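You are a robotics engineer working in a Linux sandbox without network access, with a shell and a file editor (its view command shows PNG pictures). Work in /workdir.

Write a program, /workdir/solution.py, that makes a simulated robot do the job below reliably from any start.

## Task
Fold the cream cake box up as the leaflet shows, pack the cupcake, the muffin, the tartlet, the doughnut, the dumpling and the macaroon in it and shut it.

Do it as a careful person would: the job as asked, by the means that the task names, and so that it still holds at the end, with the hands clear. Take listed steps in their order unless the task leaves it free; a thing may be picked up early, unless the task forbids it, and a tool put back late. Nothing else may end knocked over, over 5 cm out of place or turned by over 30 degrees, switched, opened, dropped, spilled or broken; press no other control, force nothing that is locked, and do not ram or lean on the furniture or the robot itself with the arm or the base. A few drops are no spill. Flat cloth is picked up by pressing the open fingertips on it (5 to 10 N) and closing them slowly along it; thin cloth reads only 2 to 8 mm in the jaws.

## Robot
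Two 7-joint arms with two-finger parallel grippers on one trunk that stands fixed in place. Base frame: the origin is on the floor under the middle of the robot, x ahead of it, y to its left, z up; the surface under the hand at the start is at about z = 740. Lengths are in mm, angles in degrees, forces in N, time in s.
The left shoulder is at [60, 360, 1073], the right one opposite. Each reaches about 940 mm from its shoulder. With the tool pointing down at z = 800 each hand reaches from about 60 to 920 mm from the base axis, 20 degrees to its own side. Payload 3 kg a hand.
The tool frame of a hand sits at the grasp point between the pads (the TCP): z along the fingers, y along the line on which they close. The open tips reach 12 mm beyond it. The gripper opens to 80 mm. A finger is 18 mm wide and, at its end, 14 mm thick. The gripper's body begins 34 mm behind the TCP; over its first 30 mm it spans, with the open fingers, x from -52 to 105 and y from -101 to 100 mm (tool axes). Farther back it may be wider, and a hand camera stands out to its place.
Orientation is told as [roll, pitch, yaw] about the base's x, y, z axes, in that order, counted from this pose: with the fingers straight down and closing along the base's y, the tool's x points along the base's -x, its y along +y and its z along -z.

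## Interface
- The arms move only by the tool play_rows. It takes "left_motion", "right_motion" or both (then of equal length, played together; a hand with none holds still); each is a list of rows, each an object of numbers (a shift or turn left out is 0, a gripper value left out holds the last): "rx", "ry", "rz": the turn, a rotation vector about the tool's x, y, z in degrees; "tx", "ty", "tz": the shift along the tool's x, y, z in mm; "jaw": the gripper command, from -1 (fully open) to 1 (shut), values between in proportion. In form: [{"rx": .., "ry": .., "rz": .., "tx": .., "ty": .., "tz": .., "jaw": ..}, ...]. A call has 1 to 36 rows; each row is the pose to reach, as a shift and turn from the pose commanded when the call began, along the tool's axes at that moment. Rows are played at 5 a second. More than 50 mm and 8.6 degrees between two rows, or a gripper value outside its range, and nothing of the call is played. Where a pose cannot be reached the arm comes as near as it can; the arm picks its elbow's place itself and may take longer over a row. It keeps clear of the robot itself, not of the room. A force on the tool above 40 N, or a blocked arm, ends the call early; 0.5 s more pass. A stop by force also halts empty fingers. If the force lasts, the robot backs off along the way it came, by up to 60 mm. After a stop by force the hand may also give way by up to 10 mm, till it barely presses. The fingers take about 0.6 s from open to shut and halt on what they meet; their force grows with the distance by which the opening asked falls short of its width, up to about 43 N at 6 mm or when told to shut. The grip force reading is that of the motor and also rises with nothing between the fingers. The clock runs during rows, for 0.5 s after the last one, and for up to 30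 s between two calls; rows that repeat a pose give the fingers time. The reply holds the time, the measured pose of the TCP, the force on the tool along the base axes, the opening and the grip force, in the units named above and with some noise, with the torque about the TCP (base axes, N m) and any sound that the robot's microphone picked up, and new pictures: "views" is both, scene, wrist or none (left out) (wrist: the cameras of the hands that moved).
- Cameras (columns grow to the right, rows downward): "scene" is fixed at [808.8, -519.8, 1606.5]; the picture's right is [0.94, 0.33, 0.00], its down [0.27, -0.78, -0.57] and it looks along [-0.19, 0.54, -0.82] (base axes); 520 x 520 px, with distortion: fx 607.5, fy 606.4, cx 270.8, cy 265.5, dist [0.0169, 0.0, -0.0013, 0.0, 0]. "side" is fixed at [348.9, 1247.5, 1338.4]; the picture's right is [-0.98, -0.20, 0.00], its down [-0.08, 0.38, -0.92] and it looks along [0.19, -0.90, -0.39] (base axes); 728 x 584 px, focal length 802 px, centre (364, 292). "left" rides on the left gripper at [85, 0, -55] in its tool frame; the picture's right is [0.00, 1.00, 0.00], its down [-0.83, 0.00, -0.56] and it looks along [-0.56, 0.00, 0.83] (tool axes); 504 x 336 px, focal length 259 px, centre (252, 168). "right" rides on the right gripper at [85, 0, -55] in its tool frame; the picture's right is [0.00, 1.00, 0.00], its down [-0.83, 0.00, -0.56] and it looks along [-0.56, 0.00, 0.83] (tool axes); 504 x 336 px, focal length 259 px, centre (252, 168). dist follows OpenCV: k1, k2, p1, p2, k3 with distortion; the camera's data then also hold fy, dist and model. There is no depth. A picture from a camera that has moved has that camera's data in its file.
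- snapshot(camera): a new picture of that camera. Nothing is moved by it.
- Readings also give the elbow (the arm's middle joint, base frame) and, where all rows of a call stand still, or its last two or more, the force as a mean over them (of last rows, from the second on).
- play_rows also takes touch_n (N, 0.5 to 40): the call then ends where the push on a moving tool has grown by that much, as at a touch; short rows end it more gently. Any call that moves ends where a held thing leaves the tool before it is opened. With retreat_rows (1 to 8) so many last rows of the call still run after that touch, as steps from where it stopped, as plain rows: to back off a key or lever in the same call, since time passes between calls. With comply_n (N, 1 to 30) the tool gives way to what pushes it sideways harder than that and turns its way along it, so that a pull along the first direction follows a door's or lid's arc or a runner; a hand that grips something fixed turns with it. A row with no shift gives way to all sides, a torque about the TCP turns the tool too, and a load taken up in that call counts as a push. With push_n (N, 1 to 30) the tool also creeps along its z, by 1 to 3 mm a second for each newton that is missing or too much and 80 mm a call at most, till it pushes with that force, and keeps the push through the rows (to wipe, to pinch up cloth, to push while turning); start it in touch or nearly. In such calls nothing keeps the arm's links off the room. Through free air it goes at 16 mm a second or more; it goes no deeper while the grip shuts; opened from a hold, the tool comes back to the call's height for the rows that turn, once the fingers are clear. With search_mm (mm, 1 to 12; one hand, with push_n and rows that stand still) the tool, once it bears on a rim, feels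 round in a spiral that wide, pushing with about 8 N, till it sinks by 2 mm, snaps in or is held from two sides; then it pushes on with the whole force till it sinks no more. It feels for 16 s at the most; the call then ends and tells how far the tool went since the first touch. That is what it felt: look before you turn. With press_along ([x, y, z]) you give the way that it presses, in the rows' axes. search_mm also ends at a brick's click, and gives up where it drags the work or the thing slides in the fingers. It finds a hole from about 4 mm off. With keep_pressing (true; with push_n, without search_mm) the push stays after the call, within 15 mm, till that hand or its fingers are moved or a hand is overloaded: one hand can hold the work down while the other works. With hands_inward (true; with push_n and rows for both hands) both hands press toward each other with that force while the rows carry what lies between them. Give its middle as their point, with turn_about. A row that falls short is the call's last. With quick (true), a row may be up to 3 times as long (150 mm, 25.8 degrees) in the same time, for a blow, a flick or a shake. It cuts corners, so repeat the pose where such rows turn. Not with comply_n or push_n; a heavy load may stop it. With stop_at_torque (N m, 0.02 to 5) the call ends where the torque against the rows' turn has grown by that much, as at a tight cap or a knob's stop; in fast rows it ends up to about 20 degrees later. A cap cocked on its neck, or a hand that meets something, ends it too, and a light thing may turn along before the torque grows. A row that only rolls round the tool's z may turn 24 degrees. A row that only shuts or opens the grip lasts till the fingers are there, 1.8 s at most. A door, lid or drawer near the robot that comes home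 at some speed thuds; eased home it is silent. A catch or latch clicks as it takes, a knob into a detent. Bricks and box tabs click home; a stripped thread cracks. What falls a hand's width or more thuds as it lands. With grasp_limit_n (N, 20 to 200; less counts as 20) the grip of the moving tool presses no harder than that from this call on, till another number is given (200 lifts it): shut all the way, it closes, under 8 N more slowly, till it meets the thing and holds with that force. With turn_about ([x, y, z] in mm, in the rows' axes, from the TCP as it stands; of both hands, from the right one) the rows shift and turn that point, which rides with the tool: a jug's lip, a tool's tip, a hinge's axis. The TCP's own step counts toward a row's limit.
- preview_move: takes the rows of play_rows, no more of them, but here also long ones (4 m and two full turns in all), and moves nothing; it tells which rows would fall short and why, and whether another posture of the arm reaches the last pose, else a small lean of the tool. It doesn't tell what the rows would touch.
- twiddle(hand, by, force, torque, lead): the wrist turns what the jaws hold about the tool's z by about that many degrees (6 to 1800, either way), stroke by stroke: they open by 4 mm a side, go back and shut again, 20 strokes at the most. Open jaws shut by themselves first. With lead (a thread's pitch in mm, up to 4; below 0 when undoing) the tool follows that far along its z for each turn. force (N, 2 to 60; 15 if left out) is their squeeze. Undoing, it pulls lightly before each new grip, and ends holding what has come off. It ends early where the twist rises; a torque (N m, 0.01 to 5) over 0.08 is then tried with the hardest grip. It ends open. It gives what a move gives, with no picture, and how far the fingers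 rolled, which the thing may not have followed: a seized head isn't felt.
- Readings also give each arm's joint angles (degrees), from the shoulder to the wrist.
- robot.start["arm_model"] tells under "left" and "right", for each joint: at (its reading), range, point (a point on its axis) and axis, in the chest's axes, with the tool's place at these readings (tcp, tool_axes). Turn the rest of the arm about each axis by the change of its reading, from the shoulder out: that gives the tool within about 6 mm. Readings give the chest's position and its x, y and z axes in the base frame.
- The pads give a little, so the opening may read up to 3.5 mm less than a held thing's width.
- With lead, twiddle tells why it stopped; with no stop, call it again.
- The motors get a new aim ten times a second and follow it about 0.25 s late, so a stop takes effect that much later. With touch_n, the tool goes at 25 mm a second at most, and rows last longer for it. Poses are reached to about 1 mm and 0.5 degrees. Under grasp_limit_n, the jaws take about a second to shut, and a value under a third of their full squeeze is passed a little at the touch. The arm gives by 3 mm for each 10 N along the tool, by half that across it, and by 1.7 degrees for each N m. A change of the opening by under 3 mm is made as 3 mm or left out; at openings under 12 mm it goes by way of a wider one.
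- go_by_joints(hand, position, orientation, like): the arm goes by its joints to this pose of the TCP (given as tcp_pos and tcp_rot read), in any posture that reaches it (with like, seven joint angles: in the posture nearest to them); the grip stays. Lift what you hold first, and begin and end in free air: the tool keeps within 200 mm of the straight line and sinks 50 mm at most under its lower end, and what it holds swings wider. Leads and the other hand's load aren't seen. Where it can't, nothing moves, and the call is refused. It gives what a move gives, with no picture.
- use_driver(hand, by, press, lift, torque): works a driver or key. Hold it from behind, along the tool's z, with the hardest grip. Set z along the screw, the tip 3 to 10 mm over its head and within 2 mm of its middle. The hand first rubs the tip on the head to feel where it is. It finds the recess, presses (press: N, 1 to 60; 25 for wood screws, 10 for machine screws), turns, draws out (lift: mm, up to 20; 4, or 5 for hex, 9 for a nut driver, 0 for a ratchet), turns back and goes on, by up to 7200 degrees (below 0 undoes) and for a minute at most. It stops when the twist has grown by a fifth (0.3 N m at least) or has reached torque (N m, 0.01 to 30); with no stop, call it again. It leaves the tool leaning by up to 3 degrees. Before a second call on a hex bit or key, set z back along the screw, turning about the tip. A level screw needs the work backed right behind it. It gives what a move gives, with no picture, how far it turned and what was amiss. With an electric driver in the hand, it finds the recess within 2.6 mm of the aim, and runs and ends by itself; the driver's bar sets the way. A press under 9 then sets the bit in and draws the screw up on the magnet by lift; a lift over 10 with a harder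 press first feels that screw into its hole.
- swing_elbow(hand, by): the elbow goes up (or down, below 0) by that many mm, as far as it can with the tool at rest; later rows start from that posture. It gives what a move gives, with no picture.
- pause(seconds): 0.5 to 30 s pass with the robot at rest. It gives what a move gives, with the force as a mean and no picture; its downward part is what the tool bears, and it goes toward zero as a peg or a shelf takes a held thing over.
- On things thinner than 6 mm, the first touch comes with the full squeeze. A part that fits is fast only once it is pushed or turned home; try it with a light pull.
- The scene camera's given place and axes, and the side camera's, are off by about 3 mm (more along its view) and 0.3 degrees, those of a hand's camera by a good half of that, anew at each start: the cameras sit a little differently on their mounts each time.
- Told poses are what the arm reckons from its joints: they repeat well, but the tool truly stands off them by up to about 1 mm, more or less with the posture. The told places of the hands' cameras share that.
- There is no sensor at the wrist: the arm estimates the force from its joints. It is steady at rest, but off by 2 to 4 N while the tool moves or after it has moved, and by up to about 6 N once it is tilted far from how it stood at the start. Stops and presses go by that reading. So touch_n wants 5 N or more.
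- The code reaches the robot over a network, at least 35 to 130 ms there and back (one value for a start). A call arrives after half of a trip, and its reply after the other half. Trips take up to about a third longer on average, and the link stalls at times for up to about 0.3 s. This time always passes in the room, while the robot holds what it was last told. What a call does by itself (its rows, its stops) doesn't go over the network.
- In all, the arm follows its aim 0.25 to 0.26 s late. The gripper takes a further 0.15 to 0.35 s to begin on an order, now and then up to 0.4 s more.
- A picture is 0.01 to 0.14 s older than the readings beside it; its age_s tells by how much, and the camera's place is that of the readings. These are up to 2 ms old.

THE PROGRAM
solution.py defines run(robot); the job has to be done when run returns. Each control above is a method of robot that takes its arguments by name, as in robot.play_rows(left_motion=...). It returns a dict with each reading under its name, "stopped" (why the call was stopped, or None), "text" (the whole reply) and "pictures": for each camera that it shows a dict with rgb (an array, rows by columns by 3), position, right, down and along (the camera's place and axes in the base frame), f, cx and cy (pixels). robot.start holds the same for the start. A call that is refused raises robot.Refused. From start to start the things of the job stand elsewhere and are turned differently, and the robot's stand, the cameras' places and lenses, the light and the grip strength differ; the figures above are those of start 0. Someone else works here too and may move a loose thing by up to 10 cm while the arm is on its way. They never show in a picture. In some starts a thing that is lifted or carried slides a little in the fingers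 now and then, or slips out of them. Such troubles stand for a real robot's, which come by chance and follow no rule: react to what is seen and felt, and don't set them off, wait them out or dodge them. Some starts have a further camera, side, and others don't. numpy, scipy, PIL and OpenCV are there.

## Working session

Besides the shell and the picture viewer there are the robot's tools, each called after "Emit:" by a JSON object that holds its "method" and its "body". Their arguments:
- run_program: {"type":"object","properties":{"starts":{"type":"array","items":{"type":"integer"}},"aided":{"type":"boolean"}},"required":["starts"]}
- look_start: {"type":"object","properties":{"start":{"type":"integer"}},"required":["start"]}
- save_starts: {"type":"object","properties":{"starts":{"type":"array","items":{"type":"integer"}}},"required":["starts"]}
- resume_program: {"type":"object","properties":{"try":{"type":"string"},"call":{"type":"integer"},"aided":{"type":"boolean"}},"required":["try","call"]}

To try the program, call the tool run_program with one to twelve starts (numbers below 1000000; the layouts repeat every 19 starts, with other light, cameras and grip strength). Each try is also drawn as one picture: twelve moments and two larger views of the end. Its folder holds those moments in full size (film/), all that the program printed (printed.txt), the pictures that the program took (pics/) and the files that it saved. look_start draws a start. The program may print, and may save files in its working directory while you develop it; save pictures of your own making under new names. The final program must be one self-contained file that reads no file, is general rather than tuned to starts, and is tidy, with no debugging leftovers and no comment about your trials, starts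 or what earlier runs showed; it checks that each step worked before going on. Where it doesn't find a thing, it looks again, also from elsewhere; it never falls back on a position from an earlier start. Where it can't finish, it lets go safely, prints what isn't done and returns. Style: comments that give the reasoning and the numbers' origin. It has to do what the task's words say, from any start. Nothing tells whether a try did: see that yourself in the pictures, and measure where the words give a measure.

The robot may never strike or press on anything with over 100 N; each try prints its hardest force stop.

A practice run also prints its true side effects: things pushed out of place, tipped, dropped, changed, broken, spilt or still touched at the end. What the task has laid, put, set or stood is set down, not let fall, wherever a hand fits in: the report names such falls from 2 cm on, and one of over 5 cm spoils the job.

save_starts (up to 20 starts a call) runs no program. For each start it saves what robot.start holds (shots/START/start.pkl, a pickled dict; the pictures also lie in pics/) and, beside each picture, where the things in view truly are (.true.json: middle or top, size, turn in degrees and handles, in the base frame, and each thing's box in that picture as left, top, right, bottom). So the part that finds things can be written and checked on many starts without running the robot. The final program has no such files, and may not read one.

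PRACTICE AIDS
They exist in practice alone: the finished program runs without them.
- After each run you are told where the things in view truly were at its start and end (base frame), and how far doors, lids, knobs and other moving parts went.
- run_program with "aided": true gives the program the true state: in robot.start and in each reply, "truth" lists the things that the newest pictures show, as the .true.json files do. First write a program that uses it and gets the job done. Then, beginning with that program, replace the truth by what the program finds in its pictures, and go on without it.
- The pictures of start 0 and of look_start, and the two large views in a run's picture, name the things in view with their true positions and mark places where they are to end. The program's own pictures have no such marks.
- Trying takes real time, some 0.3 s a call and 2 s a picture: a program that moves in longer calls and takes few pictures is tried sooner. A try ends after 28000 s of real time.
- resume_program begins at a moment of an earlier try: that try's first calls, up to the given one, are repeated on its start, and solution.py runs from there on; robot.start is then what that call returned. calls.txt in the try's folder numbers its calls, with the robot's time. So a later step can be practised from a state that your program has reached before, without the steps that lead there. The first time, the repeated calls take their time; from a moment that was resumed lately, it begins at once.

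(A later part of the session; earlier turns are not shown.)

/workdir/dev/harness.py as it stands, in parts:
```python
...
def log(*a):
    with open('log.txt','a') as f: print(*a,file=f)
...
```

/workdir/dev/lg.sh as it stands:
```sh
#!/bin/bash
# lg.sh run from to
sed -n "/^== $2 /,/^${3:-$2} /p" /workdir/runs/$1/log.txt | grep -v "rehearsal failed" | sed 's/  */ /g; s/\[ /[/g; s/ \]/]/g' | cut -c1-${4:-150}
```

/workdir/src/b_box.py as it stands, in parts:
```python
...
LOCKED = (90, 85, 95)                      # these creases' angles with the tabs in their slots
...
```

Emit:
{"method": "run_program", "body": {"starts": [9,10,11,12,13,14,15,16], "aided": true}}

```text
start 9: the program ran to its end; ended at 1889 s after 1065 calls; force stops 3, the hardest at 45 N; side effects: none; picture: runs/112_start9/film.png
truly, at the start (base frame, mm): cream cake box middle [585.0, 302.0, 741.0], turned 24.0 degrees; cupcake middle [536.0, -37.0, 754.0], turned 132.0 degrees; cream cake box inside top [584.0, 303.0, 743.0], turned 24.0 degrees; muffin middle [455.0, -47.0, 755.0], turned 56.0 degrees; tartlet middle [660.0, -173.0, 752.0], turned 0.0 degrees; doughnut middle [452.0, 59.0, 754.0], turned -134.0 degrees; dumpling middle [669.0, -23.0, 755.0], turned -82.0 degrees; macaroon middle [582.0, 64.0, 755.0], turned 101.0 degrees; cream cake box left side middle [475.0, 252.0, 741.0], turned to 0.0 degrees (shut 90.0, open 0.0); cream cake box left back ear middle [435.0, 341.0, 741.0], turned to 0.0 degrees (shut 90.0, open 0.0); cream cake box back wall middle [544.0, 391.0, 741.0], turned to -0.0 degrees (shut 90.0, open 0.0); cream cake box left front ear middle [517.0, 160.0, 741.0], turned to -0.0 degrees (shut 90.0, open 0.0); cream cake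 box front wall middle [626.0, 212.0, 741.0], turned to -0.0 degrees (shut 90.0, open 0.0); cream cake box wall top middle [636.0, 189.0, 741.0], turned to -0.0 degrees (shut 90.0, open 0.0); cream cake box left lid wing middle [404.0, 432.0, 741.0], turned to 0.0 degrees (shut 90.0, open 0.0); cream cake box inner wall middle [646.0, 167.0, 741.0], turned to 0.0 degrees (shut 90.0, open 0.0)
truly, at the end (base frame, mm): cream cake box middle [535.0, 225.0, 741.0], turned -2.0 degrees; cupcake middle [486.0, 255.0, 757.0], turned 133.0 degrees; cream cake box inside top [535.0, 227.0, 743.0], turned -2.0 degrees; muffin middle [585.0, 202.0, 758.0], turned 56.0 degrees; tartlet middle [482.0, 207.0, 755.0], turned 0.0 degrees; doughnut middle [588.0, 254.0, 757.0], turned -149.0 degrees; dumpling middle [533.0, 207.0, 758.0], turned -82.0 degrees; macaroon middle [537.0, 255.0, 758.0], turned 101.0 degrees; cream cake box back wall middle [538.0, 302.0, 763.0], turned to 87.2 degrees (shut 90.0, open 0.0); cream cake box left back ear middle [463.0, 301.0, 763.0], turned to 89.3 degrees (shut 90.0, open 0.0); cream cake box right back ear middle [612.0, 296.0, 763.0], turned to 89.3 degrees (shut 90.0, open 0.0); cream cake box lid middle [535.0, 232.0, 782.0], turned to 95.1 degrees (shut 90.0, open 0.0); cream cake box right lid wing middle [629.0, 226.0, 765.0], turned to 91.0 degrees (shut 90.0, open 0.0); cream cake box left lid wing middle [440.0, 233.0, 765.0], turned to 89.2 degrees (shut 90.0, open 0.0); cream cake box left side middle [436.0, 228.0, 763.0], turned to 89.6 degrees (shut 90.0, open 0.0); cream cake box right side middle [634.0, 221.0, 763.0], turned to 89.6 degrees (shut 90.0, open 0.0)
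truly, parts that move: cream cake box left side turns from 90 (shut) to 0 (open) degrees: 0 at the start, -0.1 to 152.6 on the way, 89.6 at the end; cream cake box left back ear turns from 90 (shut) to 0 (open) degrees: 0 at the start, -44.7 to 141.3 on the way, 89.3 at the end; cream cake box back wall turns from 90 (shut) to 0 (open) degrees: -0 at the start, -0.1 to 90.6 on the way, 87.2 at the end; cream cake box left front ear turns from 90 (shut) to 0 (open) degrees: -0 at the start, -44.2 to 128 on the way, 89.5 at the end; cream cake box front wall turns from 90 (shut) to 0 (open) degrees: -0 at the start, -0 to 90.6 on the way, 89.3 at the end; cream cake box wall top turns from 90 (shut) to 0 (open) degrees: -0 at the start, -0.6 to 98.7 on the way, 87.3 at the end; cream cake box left lid wing turns from 90 (shut) to 0 (open) degrees: 0 at the start, 0 to 154.6 on the way, 89.2 at the end; cream cake box inner wall turns from 90 (shut) to 0 (open) degrees: 0 at the start, -1.4 to 105.6 on the way, 91.8 at the end

start 10: the program ran to its end; ended at 1631 s after 1075 calls; force stops 0; side effects: none; picture: runs/112_start10/film.png
truly, at the start (base frame, mm): cream cake box middle [636.0, 63.0, 741.0], turned -12.0 degrees; cupcake middle [492.0, -151.0, 754.0], turned -154.0 degrees; cream cake box inside top [637.0, 65.0, 743.0], turned -12.0 degrees; muffin middle [591.0, -186.0, 755.0], turned -128.0 degrees; tartlet middle [471.0, -275.0, 752.0], turned 101.0 degrees; doughnut middle [559.0, -358.0, 754.0], turned 46.0 degrees; dumpling middle [818.0, -194.0, 755.0], turned 92.0 degrees; macaroon middle [716.0, -247.0, 755.0], turned -104.0 degrees; cream cake box left front ear middle [497.0, -9.0, 741.0], turned to -0.0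 degrees (shut 90.0, open 0.0); cream cake box left side middle [518.0, 89.0, 741.0], turned to 0.0 degrees (shut 90.0, open 0.0); cream cake box inner wall middle [605.0, -81.0, 741.0], turned to 0.0 degrees (shut 90.0, open 0.0); cream cake box left back ear middle [539.0, 184.0, 741.0], turned to 0.0 degrees (shut 90.0, open 0.0); cream cake box wall top middle [610.0, -57.0, 741.0], turned to -0.0 degrees (shut 90.0, open 0.0); cream cake box front wall middle [615.0, -33.0, 741.0], turned to -0.0 degrees (shut 90.0, open 0.0); cream cake box right front ear middle [733.0, -60.0, 741.0], turned to -0.0 degrees (shut 90.0, open 0.0); cream cake box back wall middle [657.0, 159.0, 741.0], turned to -0.0 degrees (shut 90.0, open 0.0)
truly, at the end (base frame, mm): cream cake box middle [609.0, 84.0, 741.0], turned -5.0 degrees; cupcake middle [613.0, 117.0, 757.0], turned -154.0 degrees; cream cake box inside top [610.0, 86.0, 743.0], turned -5.0 degrees; muffin middle [667.0, 110.0, 758.0], turned -128.0 degrees; tartlet middle [659.0, 59.0, 755.0], turned 101.0 degrees; doughnut middle [554.0, 67.0, 757.0], turned 46.0 degrees; dumpling middle [610.0, 66.0, 758.0], turned 106.0 degrees; macaroon middle [555.0, 122.0, 758.0], turned -105.0 degrees; cream cake box back wall middle [616.0, 161.0, 763.0], turned to 88.2 degrees (shut 90.0, open 0.0); cream cake box left back ear middle [541.0, 164.0, 763.0], turned to 89.4 degrees (shut 90.0, open 0.0); cream cake box right back ear middle [691.0, 150.0, 763.0], turned to 89.4 degrees (shut 90.0, open 0.0); cream cake box lid middle [610.0, 90.0, 783.0], turned to 92.9 degrees (shut 90.0, open 0.0); cream cake box left lid wing middle [515.0, 97.0, 767.0], turned to 87.9 degrees (shut 90.0, open 0.0); cream cake box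 right lid wing middle [705.0, 79.0, 767.0], turned to 87.4 degrees (shut 90.0, open 0.0); cream cake box left side middle [510.0, 93.0, 763.0], turned to 89.2 degrees (shut 90.0, open 0.0); cream cake box right side middle [708.0, 75.0, 763.0], turned to 89.2 degrees (shut 90.0, open 0.0)
truly, parts that move: cream cake box left front ear turns from 90 (shut) to 0 (open) degrees: -0 at the start, -38.5 to 127.4 on the way, 89.5 at the end; cream cake box left side turns from 90 (shut) to 0 (open) degrees: 0 at the start, 0 to 151 on the way, 89.2 at the end; cream cake box inner wall turns from 90 (shut) to 0 (open) degrees: 0 at the start, -1.4 to 107.4 on the way, 90 at the end; cream cake box left back ear turns from 90 (shut) to 0 (open) degrees: 0 at the start, -39.1 to 141.3 on the way, 89.4 at the end; cream cake box wall top turns from 90 (shut) to 0 (open) degrees: -0 at the start, -0 to 98.8 on the way, 89 at the end; cream cake box front wall turns from 90 (shut) to 0 (open) degrees: -0 at the start, -0.1 to 90.9 on the way, 89.3 at the end; cream cake box right front ear turns from 90 (shut) to 0 (open) degrees: -0 at the start, -30.8 to 127.5 on the way, 89.5 at the end; cream cake box back wall turns from 90 (shut) to 0 (open) degrees: -0 at the start, -0.1 to 90.6 on the way, 88.2 at the end

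start 11: the program ran to its end; ended at 615 s after 278 calls; force stops 0; side effects: none; picture: runs/112_start11/film.png
truly, at the start (base frame, mm): cream cake box middle [644.0, 217.0, 741.0], turned -1.0 degrees; cupcake middle [617.0, -25.0, 754.0], turned -24.0 degrees; cream cake box inside top [644.0, 219.0, 743.0], turned -1.0 degrees; muffin middle [699.0, -112.0, 755.0], turned -17.0 degrees; tartlet middle [734.0, -22.0, 752.0], turned 41.0 degrees; doughnut middle [691.0, -238.0, 754.0], turned -2.0 degrees; dumpling middle [807.0, -196.0, 755.0], turned -13.0 degrees; macaroon middle [787.0, -117.0, 755.0], turned -7.0 degrees; cream cake box back wall middle [647.0, 315.0, 741.0], turned to -0.0 degrees (shut 90.0, open 0.0); cream cake box front wall middle [642.0, 119.0, 741.0], turned to -0.0 degrees (shut 90.0, open 0.0); cream cake box right side middle [765.0, 214.0, 741.0], turned to 0.0 degrees (shut 90.0, open 0.0); cream cake box wall top middle [641.0, 94.0, 741.0], turned to -0.0 degrees (shut 90.0, open 0.0); cream cake box left side middle [524.0, 220.0, 741.0], turned to 0.0 degrees (shut 90.0, open 0.0); cream cake box right back ear middle [767.0, 312.0, 741.0], turned to 0.0 degrees (shut 90.0, open 0.0); cream cake box right front ear middle [762.0, 114.0, 741.0], turned to -0.0 degrees (shut 90.0, open 0.0); cream cake box inner wall middle [641.0, 70.0, 741.0], turned to 0.0 degrees (shut 90.0, open 0.0)
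truly, at the end (base frame, mm): cream cake box middle [641.0, 216.0, 742.0], turned 0.0 degrees; cupcake middle [617.0, -25.0, 754.0], turned -24.0 degrees; cream cake box inside top [641.0, 218.0, 743.0], turned 0.0 degrees; muffin middle [699.0, -112.0, 755.0], turned -17.0 degrees; tartlet middle [734.0, -22.0, 752.0], turned 41.0 degrees; doughnut middle [691.0, -238.0, 754.0], turned -2.0 degrees; dumpling middle [807.0, -196.0, 755.0], turned -13.0 degrees; macaroon middle [787.0, -117.0, 755.0], turned -7.0 degrees; cream cake box lid middle [641.0, 407.0, 742.0], turned to 0.0 degrees (shut 90.0, open 0.0); cream cake box lid flap middle [641.0, 496.0, 742.0], turned to 0.0 degrees (shut 90.0, open 0.0); cream cake box inner wall middle [640.0, 69.0, 742.0], turned to -0.0 degrees (shut 90.0, open 0.0); cream cake box wall top middle [640.0, 93.0, 742.0], turned to -0.0 degrees (shut 90.0, open 0.0); cream cake box left front ear middle [564.0, 135.0, 767.0], turned to 73.4 degrees (shut 90.0, open 0.0); cream cake box front wall middle [640.0, 118.0, 742.0], turned to 0.0 degrees (shut 90.0, open 0.0); cream cake box right front ear middle [747.0, 116.0, 763.0], turned to -13.6 degrees (shut 90.0, open 0.0); cream cake box left lid wing middle [530.0, 410.0, 742.0], turned to 0.2 degrees (shut 90.0, open 0.0)
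truly, parts that move: cream cake box back wall turns from 90 (shut) to 0 (open) degrees: -0 at the start, -0 to -0 on the way, -0 at the end; cream cake box front wall turns from 90 (shut) to 0 (open) degrees: -0 at the start, -0 to -0 on the way, 0 at the end; cream cake box right side turns from 90 (shut) to 0 (open) degrees: 0 at the start, 0 to 147.6 on the way, 86.3 at the end; cream cake box wall top turns from 90 (shut) to 0 (open) degrees: -0 at the start, -0 to -0 on the way, -0 at the end; cream cake box left side turns from 90 (shut) to 0 (open) degrees: 0 at the start, -0.1 to 146.3 on the way, 81.4 at the end; cream cake box right back ear turns from 90 (shut) to 0 (open) degrees: 0 at the start, -32.1 to 0 on the way, -13.6 at the end; cream cake box right front ear turns from 90 (shut) to 0 (open) degrees: -0 at the start, -32.2 to -0 on the way, -13.6 at the end; cream cake box inner wall turns from 90 (shut) to 0 (open) degrees: 0 at the start, 0 to 0 on the way, -0 at the end

start 12: the program ran to its end; ended at 1619 s after 904 calls; force stops 1, the hardest at 97 N; side effects: none; picture: runs/112_start12/film.png
truly, at the start (base frame, mm): cream cake box middle [446.0, 203.0, 741.0], turned 10.0 degrees; cupcake middle [546.0, -21.0, 754.0], turned -180.0 degrees; cream cake box inside top [446.0, 205.0, 743.0], turned 10.0 degrees; muffin middle [700.0, -76.0, 755.0], turned -105.0 degrees; tartlet middle [432.0, -41.0, 752.0], turned 107.0 degrees; doughnut middle [639.0, 24.0, 754.0], turned -96.0 degrees; dumpling middle [374.0, -175.0, 755.0], turned -96.0 degrees; macaroon middle [512.0, -107.0, 755.0], turned -8.0 degrees; leaflet middle [757.0, 306.0, 873.0], turned -88.0 degrees; cream cake box right back ear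 middle [549.0, 319.0, 741.0], turned to 0.0 degrees (shut 90.0, open 0.0); cream cake box right side middle [565.0, 223.0, 741.0], turned to 0.0 degrees (shut 90.0, open 0.0); cream cake box right lid wing middle [523.0, 413.0, 741.0], turned to 0.0 degrees (shut 90.0, open 0.0); cream cake box back wall middle [430.0, 300.0, 741.0], turned to -0.0 degrees (shut 90.0, open 0.0); cream cake box right front ear middle [582.0, 124.0, 741.0], turned to -0.0 degrees (shut 90.0, open 0.0); cream cake box lid middle [414.0, 392.0, 741.0], turned to 0.0 degrees (shut 90.0, open 0.0); cream cake box front wall middle [463.0, 106.0, 741.0], turned to -0.0 degrees (shut 90.0, open 0.0)
truly, at the end (base frame, mm): cream cake box middle [468.0, 258.0, 741.0], turned 0.0 degrees; cupcake middle [546.0, -21.0, 754.0], turned -180.0 degrees; cream cake box inside top [468.0, 259.0, 743.0], turned 0.0 degrees; muffin middle [700.0, -76.0, 755.0], turned -105.0 degrees; tartlet middle [432.0, -41.0, 752.0], turned 107.0 degrees; doughnut middle [639.0, 24.0, 754.0], turned -96.0 degrees; dumpling middle [374.0, -175.0, 755.0], turned -96.0 degrees; macaroon middle [512.0, -107.0, 755.0], turned -8.0 degrees; cream cake box wall top middle [468.0, 184.0, 785.0], turned to 81.8 degrees (shut 90.0, open 0.0); cream cake box lid middle [468.0, 449.0, 745.0], turned to -2.1 degrees (shut 90.0, open 0.0); cream cake box lid flap middle [468.0, 537.0, 747.0], turned to 0.0 degrees (shut 90.0, open 0.0); cream cake box front wall middle [468.0, 181.0, 763.0], turned to 89.4 degrees (shut 90.0, open 0.0); cream cake box left lid wing middle [361.0, 451.0, 756.0], turned to 38.9 degrees (shut 90.0, open 0.0); cream cake box inner wall middle [468.0, 188.0, 764.0], turned to 97.2 degrees (shut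 90.0, open 0.0); cream cake box right lid wing middle [579.0, 452.0, 745.0], turned to 0.1 degrees (shut 90.0, open 0.0); cream cake box right front ear middle [540.0, 184.0, 764.0], turned to 89.5 degrees (shut 90.0, open 0.0)
truly, parts that move: cream cake box right back ear turns from 90 (shut) to 0 (open) degrees: 0 at the start, -12.5 to 141.7 on the way, 81 at the end; cream cake box right side turns from 90 (shut) to 0 (open) degrees: 0 at the start, 0 to 146.9 on the way, 88.6 at the end; cream cake box right lid wing turns from 90 (shut) to 0 (open) degrees: 0 at the start, 0 to 0.1 on the way, 0.1 at the end; cream cake box back wall turns from 90 (shut) to 0 (open) degrees: -0 at the start, -0.1 to 13.8 on the way, 3.3 at the end; cream cake box right front ear turns from 90 (shut) to 0 (open) degrees: -0 at the start, -29.2 to 127.3 on the way, 89.5 at the end; cream cake box lid turns from 90 (shut) to 0 (open) degrees: 0 at the start, -2.1 to 2.6 on the way, -2.1 at the end; cream cake box front wall turns from 90 (shut) to 0 (open) degrees: -0 at the start, -0.1 to 90.6 on the way, 89.4 at the end; cream cake box left back ear turns from 90 (shut) to 0 (open) degrees: 0 at the start, -58.2 to 141.8 on the way, 81.1 at the end

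start 13: the program ran to its end; ended at 1481 s after 834 calls; force stops 0; side effects: none; picture: runs/112_start13/film.png
truly, at the start (base frame, mm): cream cake box middle [542.0, 266.0, 741.0], turned 20.0 degrees; cupcake middle [765.0, 52.0, 754.0], turned -128.0 degrees; cream cake box inside top [541.0, 267.0, 743.0], turned 20.0 degrees; muffin middle [559.0, -162.0, 755.0], turned -108.0 degrees; tartlet middle [483.0, 46.0, 752.0], turned 27.0 degrees; doughnut middle [751.0, -133.0, 754.0], turned 15.0 degrees; dumpling middle [629.0, -7.0, 755.0], turned -81.0 degrees; macaroon middle [670.0, -116.0, 755.0], turned -106.0 degrees; cream cake box right side middle [656.0, 306.0, 741.0], turned to 0.0 degrees (shut 90.0, open 0.0); cream cake box right front ear middle [689.0, 212.0, 741.0], turned to -0.0 degrees (shut 90.0, open 0.0); cream cake box front wall middle [575.0, 173.0, 741.0], turned to -0.0 degrees (shut 90.0, open 0.0); cream cake box wall top middle [584.0, 150.0, 741.0], turned to -0.0 degrees (shut 90.0, open 0.0); cream cake box right back ear middle [622.0, 398.0, 741.0], turned to 0.0 degrees (shut 90.0, open 0.0); cream cake box inner wall middle [592.0, 127.0, 741.0], turned to 0.0 degrees (shut 90.0, open 0.0); cream cake box back wall middle [509.0, 358.0, 741.0], turned to -0.0 degrees (shut 90.0, open 0.0); cream cake box left side middle [428.0, 225.0, 741.0], turned to 0.0 degrees (shut 90.0, open 0.0)
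truly, at the end (base frame, mm): cream cake box middle [515.0, 205.0, 741.0], turned -4.0 degrees; cupcake middle [467.0, 238.0, 757.0], turned -128.0 degrees; cream cake box inside top [515.0, 207.0, 743.0], turned -4.0 degrees; muffin middle [516.0, 181.0, 758.0], turned -108.0 degrees; tartlet middle [518.0, 237.0, 755.0], turned 27.0 degrees; doughnut middle [460.0, 187.0, 757.0], turned 15.0 degrees; dumpling middle [574.0, 235.0, 758.0], turned -80.0 degrees; macaroon middle [568.0, 182.0, 758.0], turned -117.0 degrees; cream cake box back wall middle [520.0, 283.0, 763.0], turned to 87.5 degrees (shut 90.0, open 0.0); cream cake box right back ear middle [594.0, 274.0, 763.0], turned to 89.3 degrees (shut 90.0, open 0.0); cream cake box left back ear middle [445.0, 283.0, 763.0], turned to 89.3 degrees (shut 90.0, open 0.0); cream cake box lid middle [516.0, 212.0, 782.0], turned to 94.6 degrees (shut 90.0, open 0.0); cream cake box right lid wing middle [610.0, 204.0, 765.0], turned to 88.0 degrees (shut 90.0, open 0.0); cream cake box left lid wing middle [420.0, 216.0, 765.0], turned to 87.6 degrees (shut 90.0, open 0.0); cream cake box right side middle [614.0, 199.0, 763.0], turned to 89.5 degrees (shut 90.0, open 0.0); cream cake box left side middle [416.0, 212.0, 763.0], turned to 89.5 degrees (shut 90.0, open 0.0)
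truly, parts that move: cream cake box right side turns from 90 (shut) to 0 (open) degrees: 0 at the start, 0 to 148.7 on the way, 89.5 at the end; cream cake box right front ear turns from 90 (shut) to 0 (open) degrees: -0 at the start, -36.8 to 128.9 on the way, 89.5 at the end; cream cake box front wall turns from 90 (shut) to 0 (open) degrees: -0 at the start, -0 to 90.7 on the way, 89.3 at the end; cream cake box wall top turns from 90 (shut) to 0 (open) degrees: -0 at the start, -0 to 98.7 on the way, 83.4 at the end; cream cake box right back ear turns from 90 (shut) to 0 (open) degrees: 0 at the start, -36.8 to 139.9 on the way, 89.3 at the end; cream cake box inner wall turns from 90 (shut) to 0 (open) degrees: 0 at the start, -1.4 to 107.7 on the way, 95.6 at the end; cream cake box back wall turns from 90 (shut) to 0 (open) degrees: -0 at the start, -0.3 to 90.6 on the way, 87.5 at the end; cream cake box left side turns from 90 (shut) to 0 (open) degrees: 0 at the start, 0 to 148.9 on the way, 89.5 at the end

start 14: the program ran to its end; ended at 1482 s after 874 calls; force stops 1, the hardest at 47 N; side effects: none; picture: runs/112_start14/film.png
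truly, at the start (base frame, mm): cream cake box middle [567.0, 172.0, 741.0], turned 3.0 degrees; cupcake middle [723.0, -106.0, 754.0], turned -77.0 degrees; cream cake box inside top [567.0, 174.0, 743.0], turned 3.0 degrees; muffin middle [495.0, -280.0, 755.0], turned 79.0 degrees; tartlet middle [444.0, -150.0, 752.0], turned -165.0 degrees; doughnut middle [585.0, -93.0, 754.0], turned 6.0 degrees; dumpling middle [447.0, -23.0, 755.0], turned 49.0 degrees; macaroon middle [602.0, -317.0, 755.0], turned -95.0 degrees; cream cake box back wall middle [562.0, 270.0, 741.0], turned to -0.0 degrees (shut 90.0, open 0.0); cream cake box right side middle [688.0, 179.0, 741.0], turned to 0.0 degrees (shut 90.0, open 0.0); cream cake box front wall middle [573.0, 74.0, 741.0], turned to -0.0 degrees (shut 90.0, open 0.0); cream cake box wall top middle [574.0, 49.0, 741.0], turned to -0.0 degrees (shut 90.0, open 0.0); cream cake box right back ear middle [682.0, 276.0, 741.0], turned to 0.0 degrees (shut 90.0, open 0.0); cream cake box right front ear middle [693.0, 78.0, 741.0], turned to -0.0 degrees (shut 90.0, open 0.0); cream cake box left side middle [447.0, 166.0, 741.0], turned to 0.0 degrees (shut 90.0, open 0.0); cream cake box inner wall middle [575.0, 25.0, 741.0], turned to 0.0 degrees (shut 90.0, open 0.0)
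truly, at the end (base frame, mm): cream cake box middle [542.0, 175.0, 741.0], turned -10.0 degrees; cupcake middle [493.0, 217.0, 757.0], turned -78.0 degrees; cream cake box inside top [542.0, 176.0, 743.0], turned -10.0 degrees; muffin middle [588.0, 145.0, 758.0], turned 79.0 degrees; tartlet middle [538.0, 155.0, 755.0], turned -165.0 degrees; doughnut middle [602.0, 197.0, 757.0], turned 6.0 degrees; dumpling middle [548.0, 209.0, 758.0], turned 50.0 degrees; macaroon middle [483.0, 165.0, 758.0], turned -95.0 degrees; cream cake box back wall middle [556.0, 251.0, 763.0], turned to 87.8 degrees (shut 90.0, open 0.0); cream cake box left back ear middle [482.0, 260.0, 763.0], turned to 89.4 degrees (shut 90.0, open 0.0); cream cake box right back ear middle [629.0, 233.0, 763.0], turned to 89.4 degrees (shut 90.0, open 0.0); cream cake box lid middle [543.0, 181.0, 782.0], turned to 94.2 degrees (shut 90.0, open 0.0); cream cake box left lid wing middle [449.0, 196.0, 766.0], turned to 88.4 degrees (shut 90.0, open 0.0); cream cake box right lid wing middle [636.0, 162.0, 766.0], turned to 87.5 degrees (shut 90.0, open 0.0); cream cake box left side middle [444.0, 192.0, 763.0], turned to 89.4 degrees (shut 90.0, open 0.0); cream cake box right side middle [640.0, 157.0, 763.0], turned to 89.4 degrees (shut 90.0, open 0.0)
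truly, parts that move: cream cake box back wall turns from 90 (shut) to 0 (open) degrees: -0 at the start, -0.5 to 90.6 on the way, 87.8 at the end; cream cake box right side turns from 90 (shut) to 0 (open) degrees: 0 at the start, 0 to 148.3 on the way, 89.4 at the end; cream cake box front wall turns from 90 (shut) to 0 (open) degrees: -0 at the start, -0.1 to 90.6 on the way, 89.4 at the end; cream cake box wall top turns from 90 (shut) to 0 (open) degrees: -0 at the start, -0 to 98.7 on the way, 81.1 at the end; cream cake box right back ear turns from 90 (shut) to 0 (open) degrees: 0 at the start, -15.2 to 139.7 on the way, 89.4 at the end; cream cake box right front ear turns from 90 (shut) to 0 (open) degrees: -0 at the start, -35.1 to 128.1 on the way, 89.5 at the end; cream cake box left side turns from 90 (shut) to 0 (open) degrees: 0 at the start, -0.1 to 152.6 on the way, 89.4 at the end; cream cake box inner wall turns from 90 (shut) to 0 (open) degrees: 0 at the start, -1.4 to 109.4 on the way, 97.9 at the end

start 15: the program ran to its end; ended at 1581 s after 967 calls; force stops 0; side effects: none; picture: runs/112_start15/film.png
truly, at the start (base frame, mm): cream cake box middle [577.0, 132.0, 741.0], turned -4.0 degrees; cupcake middle [392.0, -119.0, 754.0], turned -174.0 degrees; cream cake box inside top [577.0, 134.0, 743.0], turned -4.0 degrees; muffin middle [470.0, -335.0, 755.0], turned 161.0 degrees; tartlet middle [564.0, -170.0, 752.0], turned 108.0 degrees; doughnut middle [685.0, -154.0, 754.0], turned 4.0 degrees; dumpling middle [441.0, -253.0, 755.0], turned -90.0 degrees; macaroon middle [471.0, -87.0, 755.0], turned -44.0 degrees; cream cake box right back ear middle [703.0, 221.0, 741.0], turned to 0.0 degrees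 (shut 90.0, open 0.0); leaflet middle [855.0, 111.0, 873.0], turned -93.0 degrees; cream cake box right side middle [697.0, 124.0, 741.0], turned to 0.0 degrees (shut 90.0, open 0.0); cream cake box back wall middle [583.0, 230.0, 741.0], turned to -0.0 degrees (shut 90.0, open 0.0); cream cake box right lid wing middle [700.0, 318.0, 741.0], turned to 0.0 degrees (shut 90.0, open 0.0); cream cake box lid middle [590.0, 323.0, 741.0], turned to 0.0 degrees (shut 90.0, open 0.0); cream cake box right front ear middle [690.0, 24.0, 741.0], turned to -0.0 degrees (shut 90.0, open 0.0); cream cake box front wall middle [570.0, 34.0, 741.0], turned to -0.0 degrees (shut 90.0, open 0.0)
truly, at the end (base frame, mm): cream cake box middle [543.0, 168.0, 741.0], turned -6.0 degrees; cupcake middle [600.0, 194.0, 757.0], turned -174.0 degrees; cream cake box inside top [543.0, 170.0, 743.0], turned -6.0 degrees; muffin middle [485.0, 152.0, 758.0], turned 161.0 degrees; tartlet middle [492.0, 205.0, 755.0], turned 108.0 degrees; doughnut middle [542.0, 147.0, 757.0], turned 8.0 degrees; dumpling middle [595.0, 138.0, 758.0], turned -97.0 degrees; macaroon middle [546.0, 202.0, 758.0], turned -44.0 degrees; cream cake box back wall middle [550.0, 246.0, 763.0], turned to 87.2 degrees (shut 90.0, open 0.0); cream cake box left back ear middle [476.0, 249.0, 763.0], turned to 89.4 degrees (shut 90.0, open 0.0); cream cake box right back ear middle [624.0, 234.0, 763.0], turned to 89.4 degrees (shut 90.0, open 0.0); cream cake box lid middle [543.0, 175.0, 781.0], turned to 95.4 degrees (shut 90.0, open 0.0); cream cake box left lid wing middle [448.0, 183.0, 765.0], turned to 87.5 degrees (shut 90.0, open 0.0); cream cake box right lid wing middle [638.0, 164.0, 765.0], turned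 to 88.3 degrees (shut 90.0, open 0.0); cream cake box left side middle [444.0, 178.0, 763.0], turned to 89.6 degrees (shut 90.0, open 0.0); cream cake box right side middle [641.0, 158.0, 763.0], turned to 89.6 degrees (shut 90.0, open 0.0)
truly, parts that move: cream cake box right back ear turns from 90 (shut) to 0 (open) degrees: 0 at the start, -21.4 to 140.6 on the way, 89.4 at the end; cream cake box right side turns from 90 (shut) to 0 (open) degrees: 0 at the start, 0 to 151.9 on the way, 89.6 at the end; cream cake box back wall turns from 90 (shut) to 0 (open) degrees: -0 at the start, -0.1 to 90.6 on the way, 87.2 at the end; cream cake box right lid wing turns from 90 (shut) to 0 (open) degrees: 0 at the start, 0 to 153.6 on the way, 88.3 at the end; cream cake box lid turns from 90 (shut) to 0 (open) degrees: 0 at the start, -2.2 to 95.4 on the way, 95.4 at the end; cream cake box right front ear turns from 90 (shut) to 0 (open) degrees: -0 at the start, -49.1 to 129.3 on the way, 89.5 at the end; cream cake box front wall turns from 90 (shut) to 0 (open) degrees: -0 at the start, -0 to 90.6 on the way, 89.3 at the end; cream cake box left back ear turns from 90 (shut) to 0 (open) degrees: 0 at the start, -50.7 to 141.1 on the way, 89.4 at the end

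start 16: the program ran to its end; ended at 1543 s after 921 calls; force stops 1, the hardest at 40 N; side effects: none; picture: runs/112_start16/film.png
truly, at the start (base frame, mm): cream cake box middle [598.0, 219.0, 741.0], turned -15.0 degrees; cupcake middle [643.0, -127.0, 754.0], turned -86.0 degrees; cream cake box inside top [599.0, 221.0, 743.0], turned -15.0 degrees; muffin middle [463.0, -98.0, 755.0], turned 34.0 degrees; tartlet middle [564.0, -64.0, 752.0], turned 127.0 degrees; doughnut middle [584.0, -289.0, 754.0], turned -158.0 degrees; dumpling middle [439.0, -3.0, 755.0], turned -129.0 degrees; macaroon middle [531.0, -195.0, 755.0], turned 70.0 degrees; cream cake box back wall middle [624.0, 314.0, 741.0], turned to -0.0 degrees (shut 90.0, open 0.0); cream cake box left back ear middle [508.0, 345.0, 741.0], turned to 0.0 degrees (shut 90.0, open 0.0); cream cake box lid middle [649.0, 403.0, 741.0], turned to 0.0 degrees (shut 90.0, open 0.0); cream cake box left side middle [482.0, 251.0, 741.0], turned to 0.0 degrees (shut 90.0, open 0.0); cream cake box inner wall middle [559.0, 77.0, 741.0], turned to 0.0 degrees (shut 90.0, open 0.0); cream cake box right back ear middle [740.0, 281.0, 741.0], turned to 0.0 degrees (shut 90.0, open 0.0); cream cake box left lid wing middle [543.0, 436.0, 741.0], turned to 0.0 degrees (shut 90.0, open 0.0); cream cake box right side middle [714.0, 187.0, 741.0], turned to 0.0 degrees (shut 90.0, open 0.0)
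truly, at the end (base frame, mm): cream cake box middle [569.0, 148.0, 741.0], turned -9.0 degrees; cupcake middle [564.0, 126.0, 757.0], turned -84.0 degrees; cream cake box inside top [569.0, 149.0, 743.0], turned -9.0 degrees; muffin middle [518.0, 187.0, 758.0], turned 35.0 degrees; tartlet middle [626.0, 171.0, 755.0], turned 126.0 degrees; doughnut middle [515.0, 135.0, 757.0], turned -158.0 degrees; dumpling middle [575.0, 179.0, 758.0], turned -124.0 degrees; macaroon middle [614.0, 118.0, 758.0], turned 70.0 degrees; cream cake box back wall middle [581.0, 224.0, 763.0], turned to 87.2 degrees (shut 90.0, open 0.0); cream cake box left back ear middle [507.0, 232.0, 763.0], turned to 89.5 degrees (shut 90.0, open 0.0); cream cake box right back ear middle [654.0, 208.0, 763.0], turned to 89.4 degrees (shut 90.0, open 0.0); cream cake box lid middle [570.0, 155.0, 782.0], turned to 95.0 degrees (shut 90.0, open 0.0); cream cake box left lid wing middle [476.0, 168.0, 765.0], turned to 89.5 degrees (shut 90.0, open 0.0); cream cake box right lid wing middle [664.0, 137.0, 765.0], turned to 87.5 degrees (shut 90.0, open 0.0); cream cake box left side middle [471.0, 163.0, 763.0], turned to 89.6 degrees (shut 90.0, open 0.0); cream cake box right side middle [667.0, 132.0, 763.0], turned to 89.5 degrees (shut 90.0, open 0.0)
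truly, parts that move: cream cake box back wall turns from 90 (shut) to 0 (open) degrees: -0 at the start, -0.1 to 90.6 on the way, 87.2 at the end; cream cake box left back ear turns from 90 (shut) to 0 (open) degrees: 0 at the start, -36.7 to 143.3 on the way, 89.5 at the end; cream cake box lid turns from 90 (shut) to 0 (open) degrees: 0 at the start, -2.1 to 95 on the way, 95 at the end; cream cake box left side turns from 90 (shut) to 0 (open) degrees: 0 at the start, -0.1 to 150.4 on the way, 89.6 at the end; cream cake box inner wall turns from 90 (shut) to 0 (open) degrees: 0 at the start, -1.4 to 107.8 on the way, 92.6 at the end; cream cake box right back ear turns from 90 (shut) to 0 (open) degrees: 0 at the start, -24.2 to 139.2 on the way, 89.4 at the end; cream cake box left lid wing turns from 90 (shut) to 0 (open) degrees: 0 at the start, -0.1 to 155.4 on the way, 89.5 at the end; cream cake box right side turns from 90 (shut) to 0 (open) degrees: 0 at the start, 0 to 153.2 on the way, 89.5 at the end
```

```bash
cd /workdir; cat > dev/sm2.sh <<'E'
#!/bin/bash
# short summary: only the tags, and the full line around troubles
for d in /workdir/runs/$1*; do echo "=== $(basename $d)"; grep -E '^(!|[0-9])' $d/log.txt | sed 's/fold_//; s/ real [0-9]*//; s/ t[0-9]* v[0-9]*:/:/; s/  */ /g; s/\[ /[/g; s/\. / /g; s/\.\]/]/g; s/Setback: //; s/the force on the tool passed its limit at //; s/the hands found //; s/^\([0-9]*\) \(side\|ear\|on_lid\) [A-Z]*:/\1/; s/pack_one : food//; s/ [LR][FB]E=-[0-9]*//g; s/FW=90 WT=85.*RFE=90/LOCKED/; s/ food 0+6//; s/stopped in row/stop/' | tr -d "'" | sed 's/ ANG ERR {\(\(WT\|FW\|LF\|[LR]BE\): ([^)]*)\(, \)*\)*}//' | cut -c1-${2:-90} | paste -sd'|'; done
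E
chmod +x dev/sm2.sh; dev/sm2.sh 112
```

```text
=== 112_start10
! survey [636 62.4] -12.2 6 |1 slide : moved [-22 30 3]|2 RS=20|! no room at the left side|3 moved [17 -18 5]|! no room at the left side|4 moved [-14 34 -1]|! no room at the left side|5 moved [13 -17 4]|6 LS=19|7 RS=86|8 LS=88|9 LS=84 LFE=74|! no room at the right front ear|10 moved [-30 -1 -5]|11 RS=82 RFE=74|12 LBE=23|13 |14 LBE=80|15 RBE=78|16 front : FW=6 WT=-3|17 front : FW=20 WT=17 IW=8|18 front : LOCKED|19 BW=7|20 BW=3 LLW=42|21 LLW=89|22 BW=10 lid=1|23 BW=4 lid=-2 RLW=41|24 RLW=87|25 LF=50|26 raise_lid : BW=20|27 raise_lid : BW=35 lid=2|28  5+1|29  4+2|30  3+3|31  2+4|32  1+5|33  0+6|34 raise_lid : BW=44 lid=24|35 shut_lid : BW=88 lid=91 LF=85 moved [1 -3 0]
=== 112_start11
! survey [643.4 217.1] -1.3 6 |1 RS=14|2 RS=29|3 LS=18|4 LS=32|5 RS=86|6 LS=85|7 LS=81 LFE=74|! no room at the right front ear|8 |! no room at the right front ear|9 |! no room at the right front ear|10 |! no room at the right front ear|11 |! no room at the right front ear|12 |! no room at the right front ear|13 |! no room at the right front ear|14 |! no room at the right front ear|15 |! no room at the right front ear|16 |! no room at the right front ear|17 |! no room at the right front ear|18 |! no room at the right front ear|19 |! UNFINISHED the right front ear does not stay folded
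=== 112_start12
! survey [446.9 202 ] 9.7 6 |1 slide : moved [14 14 -5]|2 RS=16|3 RS=29|4 LS=11|5 LS=35|6 RS=86|7 LS=90|8 LS=85 LFE=75|9 RS=82 RFE=74|! a pose was out of reach|10 |! no room at the left back ear|11 moved [3 36 -0]|12 LBE=78|13 RBE=76|14 front : FW=5 WT=-4 IW=-3|15 front : FW=23 WT=-0|! stop 3 (left hand): 97 N|16 front : FW=48 WT=60 IW=22 moved [2 4 0] ANG ERR {LFE: (75, 87.0), RFE: (74, 83.8)}|! the inner wall sticks|17 front : WT=55 IW=28 ANG ERR {LFE: (75, 87.0), RFE: (74, 83.8)}|! the inner wall sticks|18 front : WT=52 IW=32 ANG ERR {LFE: (75, 87.0), RFE: (74, 83.8)}|! the inner wall sticks|19 front : WT=49 IW=35 ANG ERR {IW: (35, 23.0), LFE: (75, 87.0), RFE: (74, 83.8)}|! the inner wall sticks|20 front : ANG ERR {IW: (33, 23.0), LFE: (75, 87.0), RFE: (74, 83.8)}|! the inner wall sticks|21 front : ANG ERR {IW: (33, 23.0), LFE: (75, 87.0), RFE: (74, 83.8)}|22 front : LOCKED|23 slide : moved [-4 -94 -0]|24 BW=7|! no room at the left lid wing|25 moved [30 -4 0]|! no room at the left lid wing|26 moved [-41 40 -6]|! no room at the left lid wing|27 moved [30 -13 1]|! no room at the left lid wing|28 moved [3 -38 5]|! no room at the left lid wing|29 moved [20 72 0]|! no room at the left lid wing|30 moved [-19 -50 -5]|! no room at the left lid wing|31 moved [-47 -19 -6]|! no room at the left lid wing|32 moved [15 57 6]|! no room at the left lid wing|33 moved [30 -33 1]|! no room at the left lid wing|34 moved [-13 75 -1]|35 BW=4 LLW=37|! UNFINISHED the left lid wing does not stay folded
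=== 112_start13
! survey [542.7 265.3] 19.7 6 |1 slide : moved [-3 20 -16]|2 RS=14|3 RS=27|4 LS=30|5 RS=87|6 LS=87|7 LS=83 LFE=74|! no room at the right front ear|8 moved [-15 18 -7]|9 RS=81 RFE=74|10 LBE=78|11 RBE=76|12 front : FW=7 WT=-6 IW=-3|13 front : FW=23|14 front : LOCKED moved [-0 4 0]|15 slide : moved [6 -92 -0]|16 BW=10|17 BW=3 LLW=42|18 LLW=88|19 RLW=37 ANG ERR {RLW: (37, 41.8)}|20 RLW=89|21 lid=-4 LF=50|22 raise_lid : BW=19 lid=-0|23 raise_lid : BW=36|24  5+1|25  4+2|26  3+3|! the pastry has been moved|27  3+3|28  2+4|29  1+5|30  0+6|31 raise_lid : BW=42 lid=26 ANG ERR {lid: (26, 20.8)}|32 shut_lid : BW=88 lid=92 LF=85
=== 112_start14
! survey [567.1 171.1] 3.1 6 |1 slide : moved [-27 38 -5]|2 RS=17|3 RS=32|4 LS=13|5 LS=32|6 RS=87|7 LS=90|8 LS=86 LFE=75|9 RS=82 RFE=74|10 LBE=78|11 RBE=76|12 front : FW=6 WT=-7|13 front : FW=18 WT=-3 IW=6|! stop 3 (left hand): 47 N|14 front : LOCKED moved [11 -24 -6]|15 BW=9|16 BW=4 LLW=41|17 LLW=89|18 BW=11|19 BW=2 RLW=36|20 RLW=87|21 lid=2 LF=48|22 raise_lid : BW=18|23 raise_lid : BW=35 lid=4|24  5+1|25  4+2|26  3+3|27  2+4|28  1+5|29  0+6|30 raise_lid : BW=43 lid=25|! the box has been moved|31 shut_lid :|32 shut_lid : BW=88 lid=91 LF=85
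=== 112_start15
! survey [576.7 131.2] -3.8 6 |1 slide : moved [-43 34 -2]|2 RS=18|! a pose was out of reach|3 LS=16|! a pose was out of reach|4 LS=20 moved [11 1 1]|5 RS=88|6 LS=89|7 LS=84 LFE=75|8 RS=83 RFE=74|9 LBE=78|10 RBE=78|11 front : FW=3 WT=-5|12 front : |13 front : FW=14 WT=4 IW=4|! the inner wall sticks|14 front : FW=48 WT=54 moved [0 16 -0] ANG ERR {RFE: (74, 85.6)}|15 front : LOCKED|16 BW=8|17 BW=3 LLW=40|18 LLW=88|19 RLW=39|20 RLW=89|21 LF=48|22 raise_lid : BW=19|23 raise_lid : BW=36|24  5+1|25  4+2|26  3+3|! the pastry has been moved|27  3+3|28  2+4|29  2+4|30  1+5|31  0+6|32 raise_lid : BW=45 lid=23|33 shut_lid : BW=88 lid=91 LF=85 moved [2 -4 -0] ANG ERR {LBE: (78, 89.4), RBE: (78, 89.4)
=== 112_start16
! survey [596.8 218 ] -15.4 6 |1 RS=16|2 RS=28|3 LS=18|4 LS=31|5 RS=88|6 LS=88|7 LS=84 LFE=74|8 RS=83 RFE=72|9 LBE=12|10 LBE=80|11 RBE=78|! stop 9 (left hand): 40 N|12 front : FW=4 WT=-5|13 front : |14 front : FW=21 WT=-1|15 front : LOCKED|16 slide : moved [6 -62 9]|17 BW=9|18 BW=3 LLW=44|19 LLW=91|20 RLW=40 moved [-4 1 -0]|21 RLW=85|22 LF=48|23 raise_lid : BW=22|24 raise_lid : BW=38 lid=2|! the pastry has been moved|25 pack_one : |26 pack_one : |27  5+1|28  4+2|29  3+3|30  2+4|31  1+5|32  0+6|33 raise_lid : BW=44 lid=24|34 shut_lid : BW=88 lid=91 LF=85 moved [-0 -4 0]
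=== 112_start9
! survey [585.5 300.8] 24.3 6 |1 slide : moved [-32 13 -16]|! stop 10 (left hand): 40 N|2 slide : moved [0 6 -7]|3 RS=21|4 LS=17|5 LS=35|6 RS=88|7 LS=89|8 LS=85 LFE=72|! no room at the right front ear|9 moved [-2 1 -11]|! no room at the right front ear|10 moved [-28 -6 -1]|11 RS=83 RFE=72|12 LBE=78|13 RBE=78|! stop 9 (left hand): 45 N|14 front : FW=6 WT=-6 IW=-6|! no room at the front wall|15 front : moved [19 -2 9]|16 front : WT=-11 IW=-3 moved [-0 -3 -0]|! stop 10 (left hand): 40 N|17 front : IW=-0|18 front : IW=3 moved [-1 -3 -0]|19 front : FW=19 WT=-4 IW=6|! the inner wall sticks|20 front : FW=43 WT=10 IW=54 moved [-1 9 0] ANG ERR {IW: (54, 1.2), WT: (10, 56.9), RFE: (|! a pose was out of reach|21 front : WT=8 IW=57 moved [-0 28 0] ANG ERR {IW: (57, 1.5), WT: (8, 56.9)}|22 front : LOCKED|23 slide : moved [4 -93 -1]|24 BW=6|25 BW=3 LLW=42|26 LLW=89|27 BW=9|28 BW=3 RLW=40|29 RLW=91|30 LF=46|31 raise_lid : BW=17 lid=2|32 raise_lid : BW=35 ANG ERR {lid: (5, 0.1)}|! another pastry has been moved|33 pack_one : ANG ERR {lid: (5, 0.1)}|34  5+1 ANG ERR {lid: (5, 0.1)}|35  4+2 ANG ERR {lid: (5, 0.1)}|! another pastry has been moved|36  4+2 ANG ERR {lid: (5, 0.1)}|37  3+3 ANG ERR {lid: (5, 0.1)}|38  2+4 ANG ERR {lid: (5, 0.1)}|39  1+5 ANG ERR {lid: (5, 0.1)}|40  0+6 ANG ERR {lid: (5, 0.1)}|41 raise_lid : BW=44 lid=25|42 shut_lid : BW=88 lid=91 LF=85 ANG ERR {LBE: (78, 89.3), RBE: (78, 89.3), lid: (91, 95.1
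```

```bash
cd /workdir && dev/lg.sh 112_start12 16 16 135; dev/lg.sh 112_start14 14 14 135 | tail -22
```

```text
== 16 fold_front 
 l 714.9 [-2.1 101. 29.2] e [0.3 0.2 0.4] F [-2.8 -0.7 -1.] w 0.0 28.8 | oF [1. 0.2 1.2]
 l 721.8 [-2.2 101. 17.] e [2.5 -0. 6.9] F [-1.6 -2.7 18.6] w 0.0 28.9 | oF [2.2 -1.9 1.8]
 l 722.8 [-2.3 101. 16.8] e [3.4 -0.1 9.8] F [-0.3 -4.6 28.2] w 0.0 28.8 | oF [2.1 -1.9 1.9]
 confirm v32 [0. 0.] 0.0 ANG ERR {'WT': (0, 12.0), 'FW': (23, 13.9)}
 PAIR ('right', 0, 0) [-0. -198. 74.] hold ('left', -120, -17) (0, 105) 2.5 s cpu
 r 724.7 [-0.3 -197.7 36.4] e [-0.3 -0. -0.1] F [1.4 -0.1 0.] w 28.1 0.0 | oF [0.3 -5. 26.9]
 r 728.7 [0.3 -66.1 62.2] e [0.3 0.6 3.2] F [3.4 -0.2 5.2] w 28.1 0.0 | oF [-0.3 -4.6 28.3]
 r 729.8 [0.4 -65.2 59.9] e [0.4 1.1 3.9] F [2.9 0.4 5.8] w 28.1 0.1 | oF [-0.3 -4.4 27.8]
 r 730.8 [0.3 -64.9 57.] e [0.3 1.4 4.] F [1.3 0.2 7.5] w 28.1 0.1 | oF [-0.4 -4.1 27.9]
 r 731.8 [0.5 -65.1 53.7] e [0.5 1.2 3.7] F [3.2 0. 6.5] w 28.1 0.1 | oF [-0.5 -4.2 28.1]
 r 732.8 [0.4 -64.9 51.3] e [0.4 0.7 4.3] F [2.8 0.2 9.1] w 28.1 0.1 | oF [0. -4.4 27.6]
 r 733.8 [0.7 -63.8 49.9] e [0.7 1. 5.9] F [-0.5 -3.8 11.8] w 28.3 1.2 | oF [0.2 -4.1 27.3]
 r 734.8 [0.8 -63.4 47.8] e [0.8 0.9 6.8] F [1.2 -4.3 12.4] w 28.3 0.2 | oF [-0. -3.9 27.5]
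 r 736.0 [1.1 -62.8 43.] e [1.1 1.5 6.5] F [2.5 -1.8 10.6] w 28.3 1.3 | oF [-0. -3.9 27.5]
 TXT ['stopped in row 3 (left hand): the force on the tool passed its limit at 97 N (the readings are from after the stop); the command
 RECKON left [3.9 1.1 10.8] 0.6
 RECKON right [0.7 1.6 8.2] 0.4
 r 737.5 [0.8 -62.7 40.2] e [0.8 1.6 8.2] F [2.5 -0.6 2.9] w 28.3 1.2 | oF [-2.1 -0.4 1.1]
! Setback: stopped in row 3 (left hand): the force on the tool passed its limit at 97 N
 l 738.7 [-1.9 101.7 24.2] e [-0.1 -0.2 -1.6] F [-2.5 -0.7 -1.] w 0.0 0.0 | oF [1.6 -0.8 4.]
 RECKON left [-0.6 0.7 -1.8] 0.2
 RECKON right [1.1 0. -2.2] 0.2
16 fold_front t748 v33: FW=48 WT=60 IW=22 moved [2. 4. 0.] ANG ERR {'LFE': (75, 87.0), 'RFE': (74, 83.8)} real 977
 r 640.5 [-0.6 -64.4 59.7] e [-0.6 1.9 3.7] F [0.6 -0.3 6.1] w 27.8 0.1 | oF [4.4 1.7 24.4]
 r 641.5 [-0.5 -64.2 56.7] e [-0.5 2.1 3.7] F [0.7 -0.1 6.9] w 27.8 0.1 | oF [4.4 1.7 24.5]
 r 642.5 [-0.5 -63.7 56.6] e [-0.5 2.6 6.6] F [0.1 -0.4 11.1] w 27.8 0.1 | oF [4.7 1.7 24.4]
 r 643.6 [-0.4 -62.7 56.2] e [-0.4 2.9 9.2] F [-1.5 0. 16.3] w 28.0 0.1 | oF [5. 1.8 24.]
 r 644.6 [-0.4 -63.4 48.7] e [-0.4 1.4 4.7] F [-1.7 -1.3 8.8] w 27.8 0.0 | oF [4.8 1.7 24.3]
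 r 645.7 [0.3 -62.7 47.] e [0.3 1.6 6.] F [-1.1 -2.9 11.4] w 28.2 0.5 | oF [4.8 1.8 24.]
 r 646.9 [0.9 -62.5 42.4] e [0.9 1.8 5.9] F [-0.8 -2.1 11.2] w 28.5 1.3 | oF [4.6 1.8 24.2]
 r 648.1 [0.9 -62.3 37.4] e [0.9 2. 5.4] F [0.5 -2.3 9.7] w 28.6 2.9 | oF [4. 2.1 25.3]
 r 649.4 [0.5 -62.5 31.7] e [0.5 1.8 4.2] F [0.6 -1.6 8.9] w 28.6 3.3 | oF [4.6 1.7 24.2]
 r 650.6 [0.3 -62.5 26.4] e [0.3 1.8 3.4] F [1.1 0.4 7.] w 28.5 3.0 | oF [4.2 1.8 24.7]
 r 651.9 [-0.3 -62.6 21.5] e [-0.3 1.7 3.] F [0.6 0.4 5.9] w 28.5 2.4 | oF [4.2 1.7 24.8]
 r 653.1 [-0.5 -62.6 16.8] e [-0.5 1.7 1.8] F [2. 0.7 4.3] w 28.6 3.0 | oF [4.3 1.7 24.6]
 r 655.8 [-1.6 -69.3 20.2] e [-1.6 2.5 1.2] F [0.6 3.1 1.3] w 16.0 18.7 | oF [4.3 0.3 24.5]
 TXT ['stopped in row 3 (left hand): the force on the tool passed its limit at 47 N (the readings are from after the stop); the command
 RECKON left [3.6 -0.2 10.8] 0.5
 RECKON right [-0.8 2.4 -0.5] 4.0
 r 657.0 [-1.8 -71.2 18.5] e [-1.8 2.4 -0.5] F [-1.2 0. 0.4] w 9.1 31.1 | oF [2. 0.4 1.2]
! Setback: stopped in row 3 (left hand): the force on the tool passed its limit at 47 N
 l 658.2 [-0.7 100.6 24.6] e [-0.8 0.2 -0.7] F [1.2 1.3 0.2] w 0.0 0.1 | oF [0.7 -0.2 -0.3]
 TXT ['heard: thud']
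 RECKON left [-1.3 -0.1 -1.2] 0.2
14 fold_front t667 v30: FW=90 WT=85 IW=95 LS=89 LFE=90 RS=89 RFE=90 moved [11. -24. -6.] real 928
```

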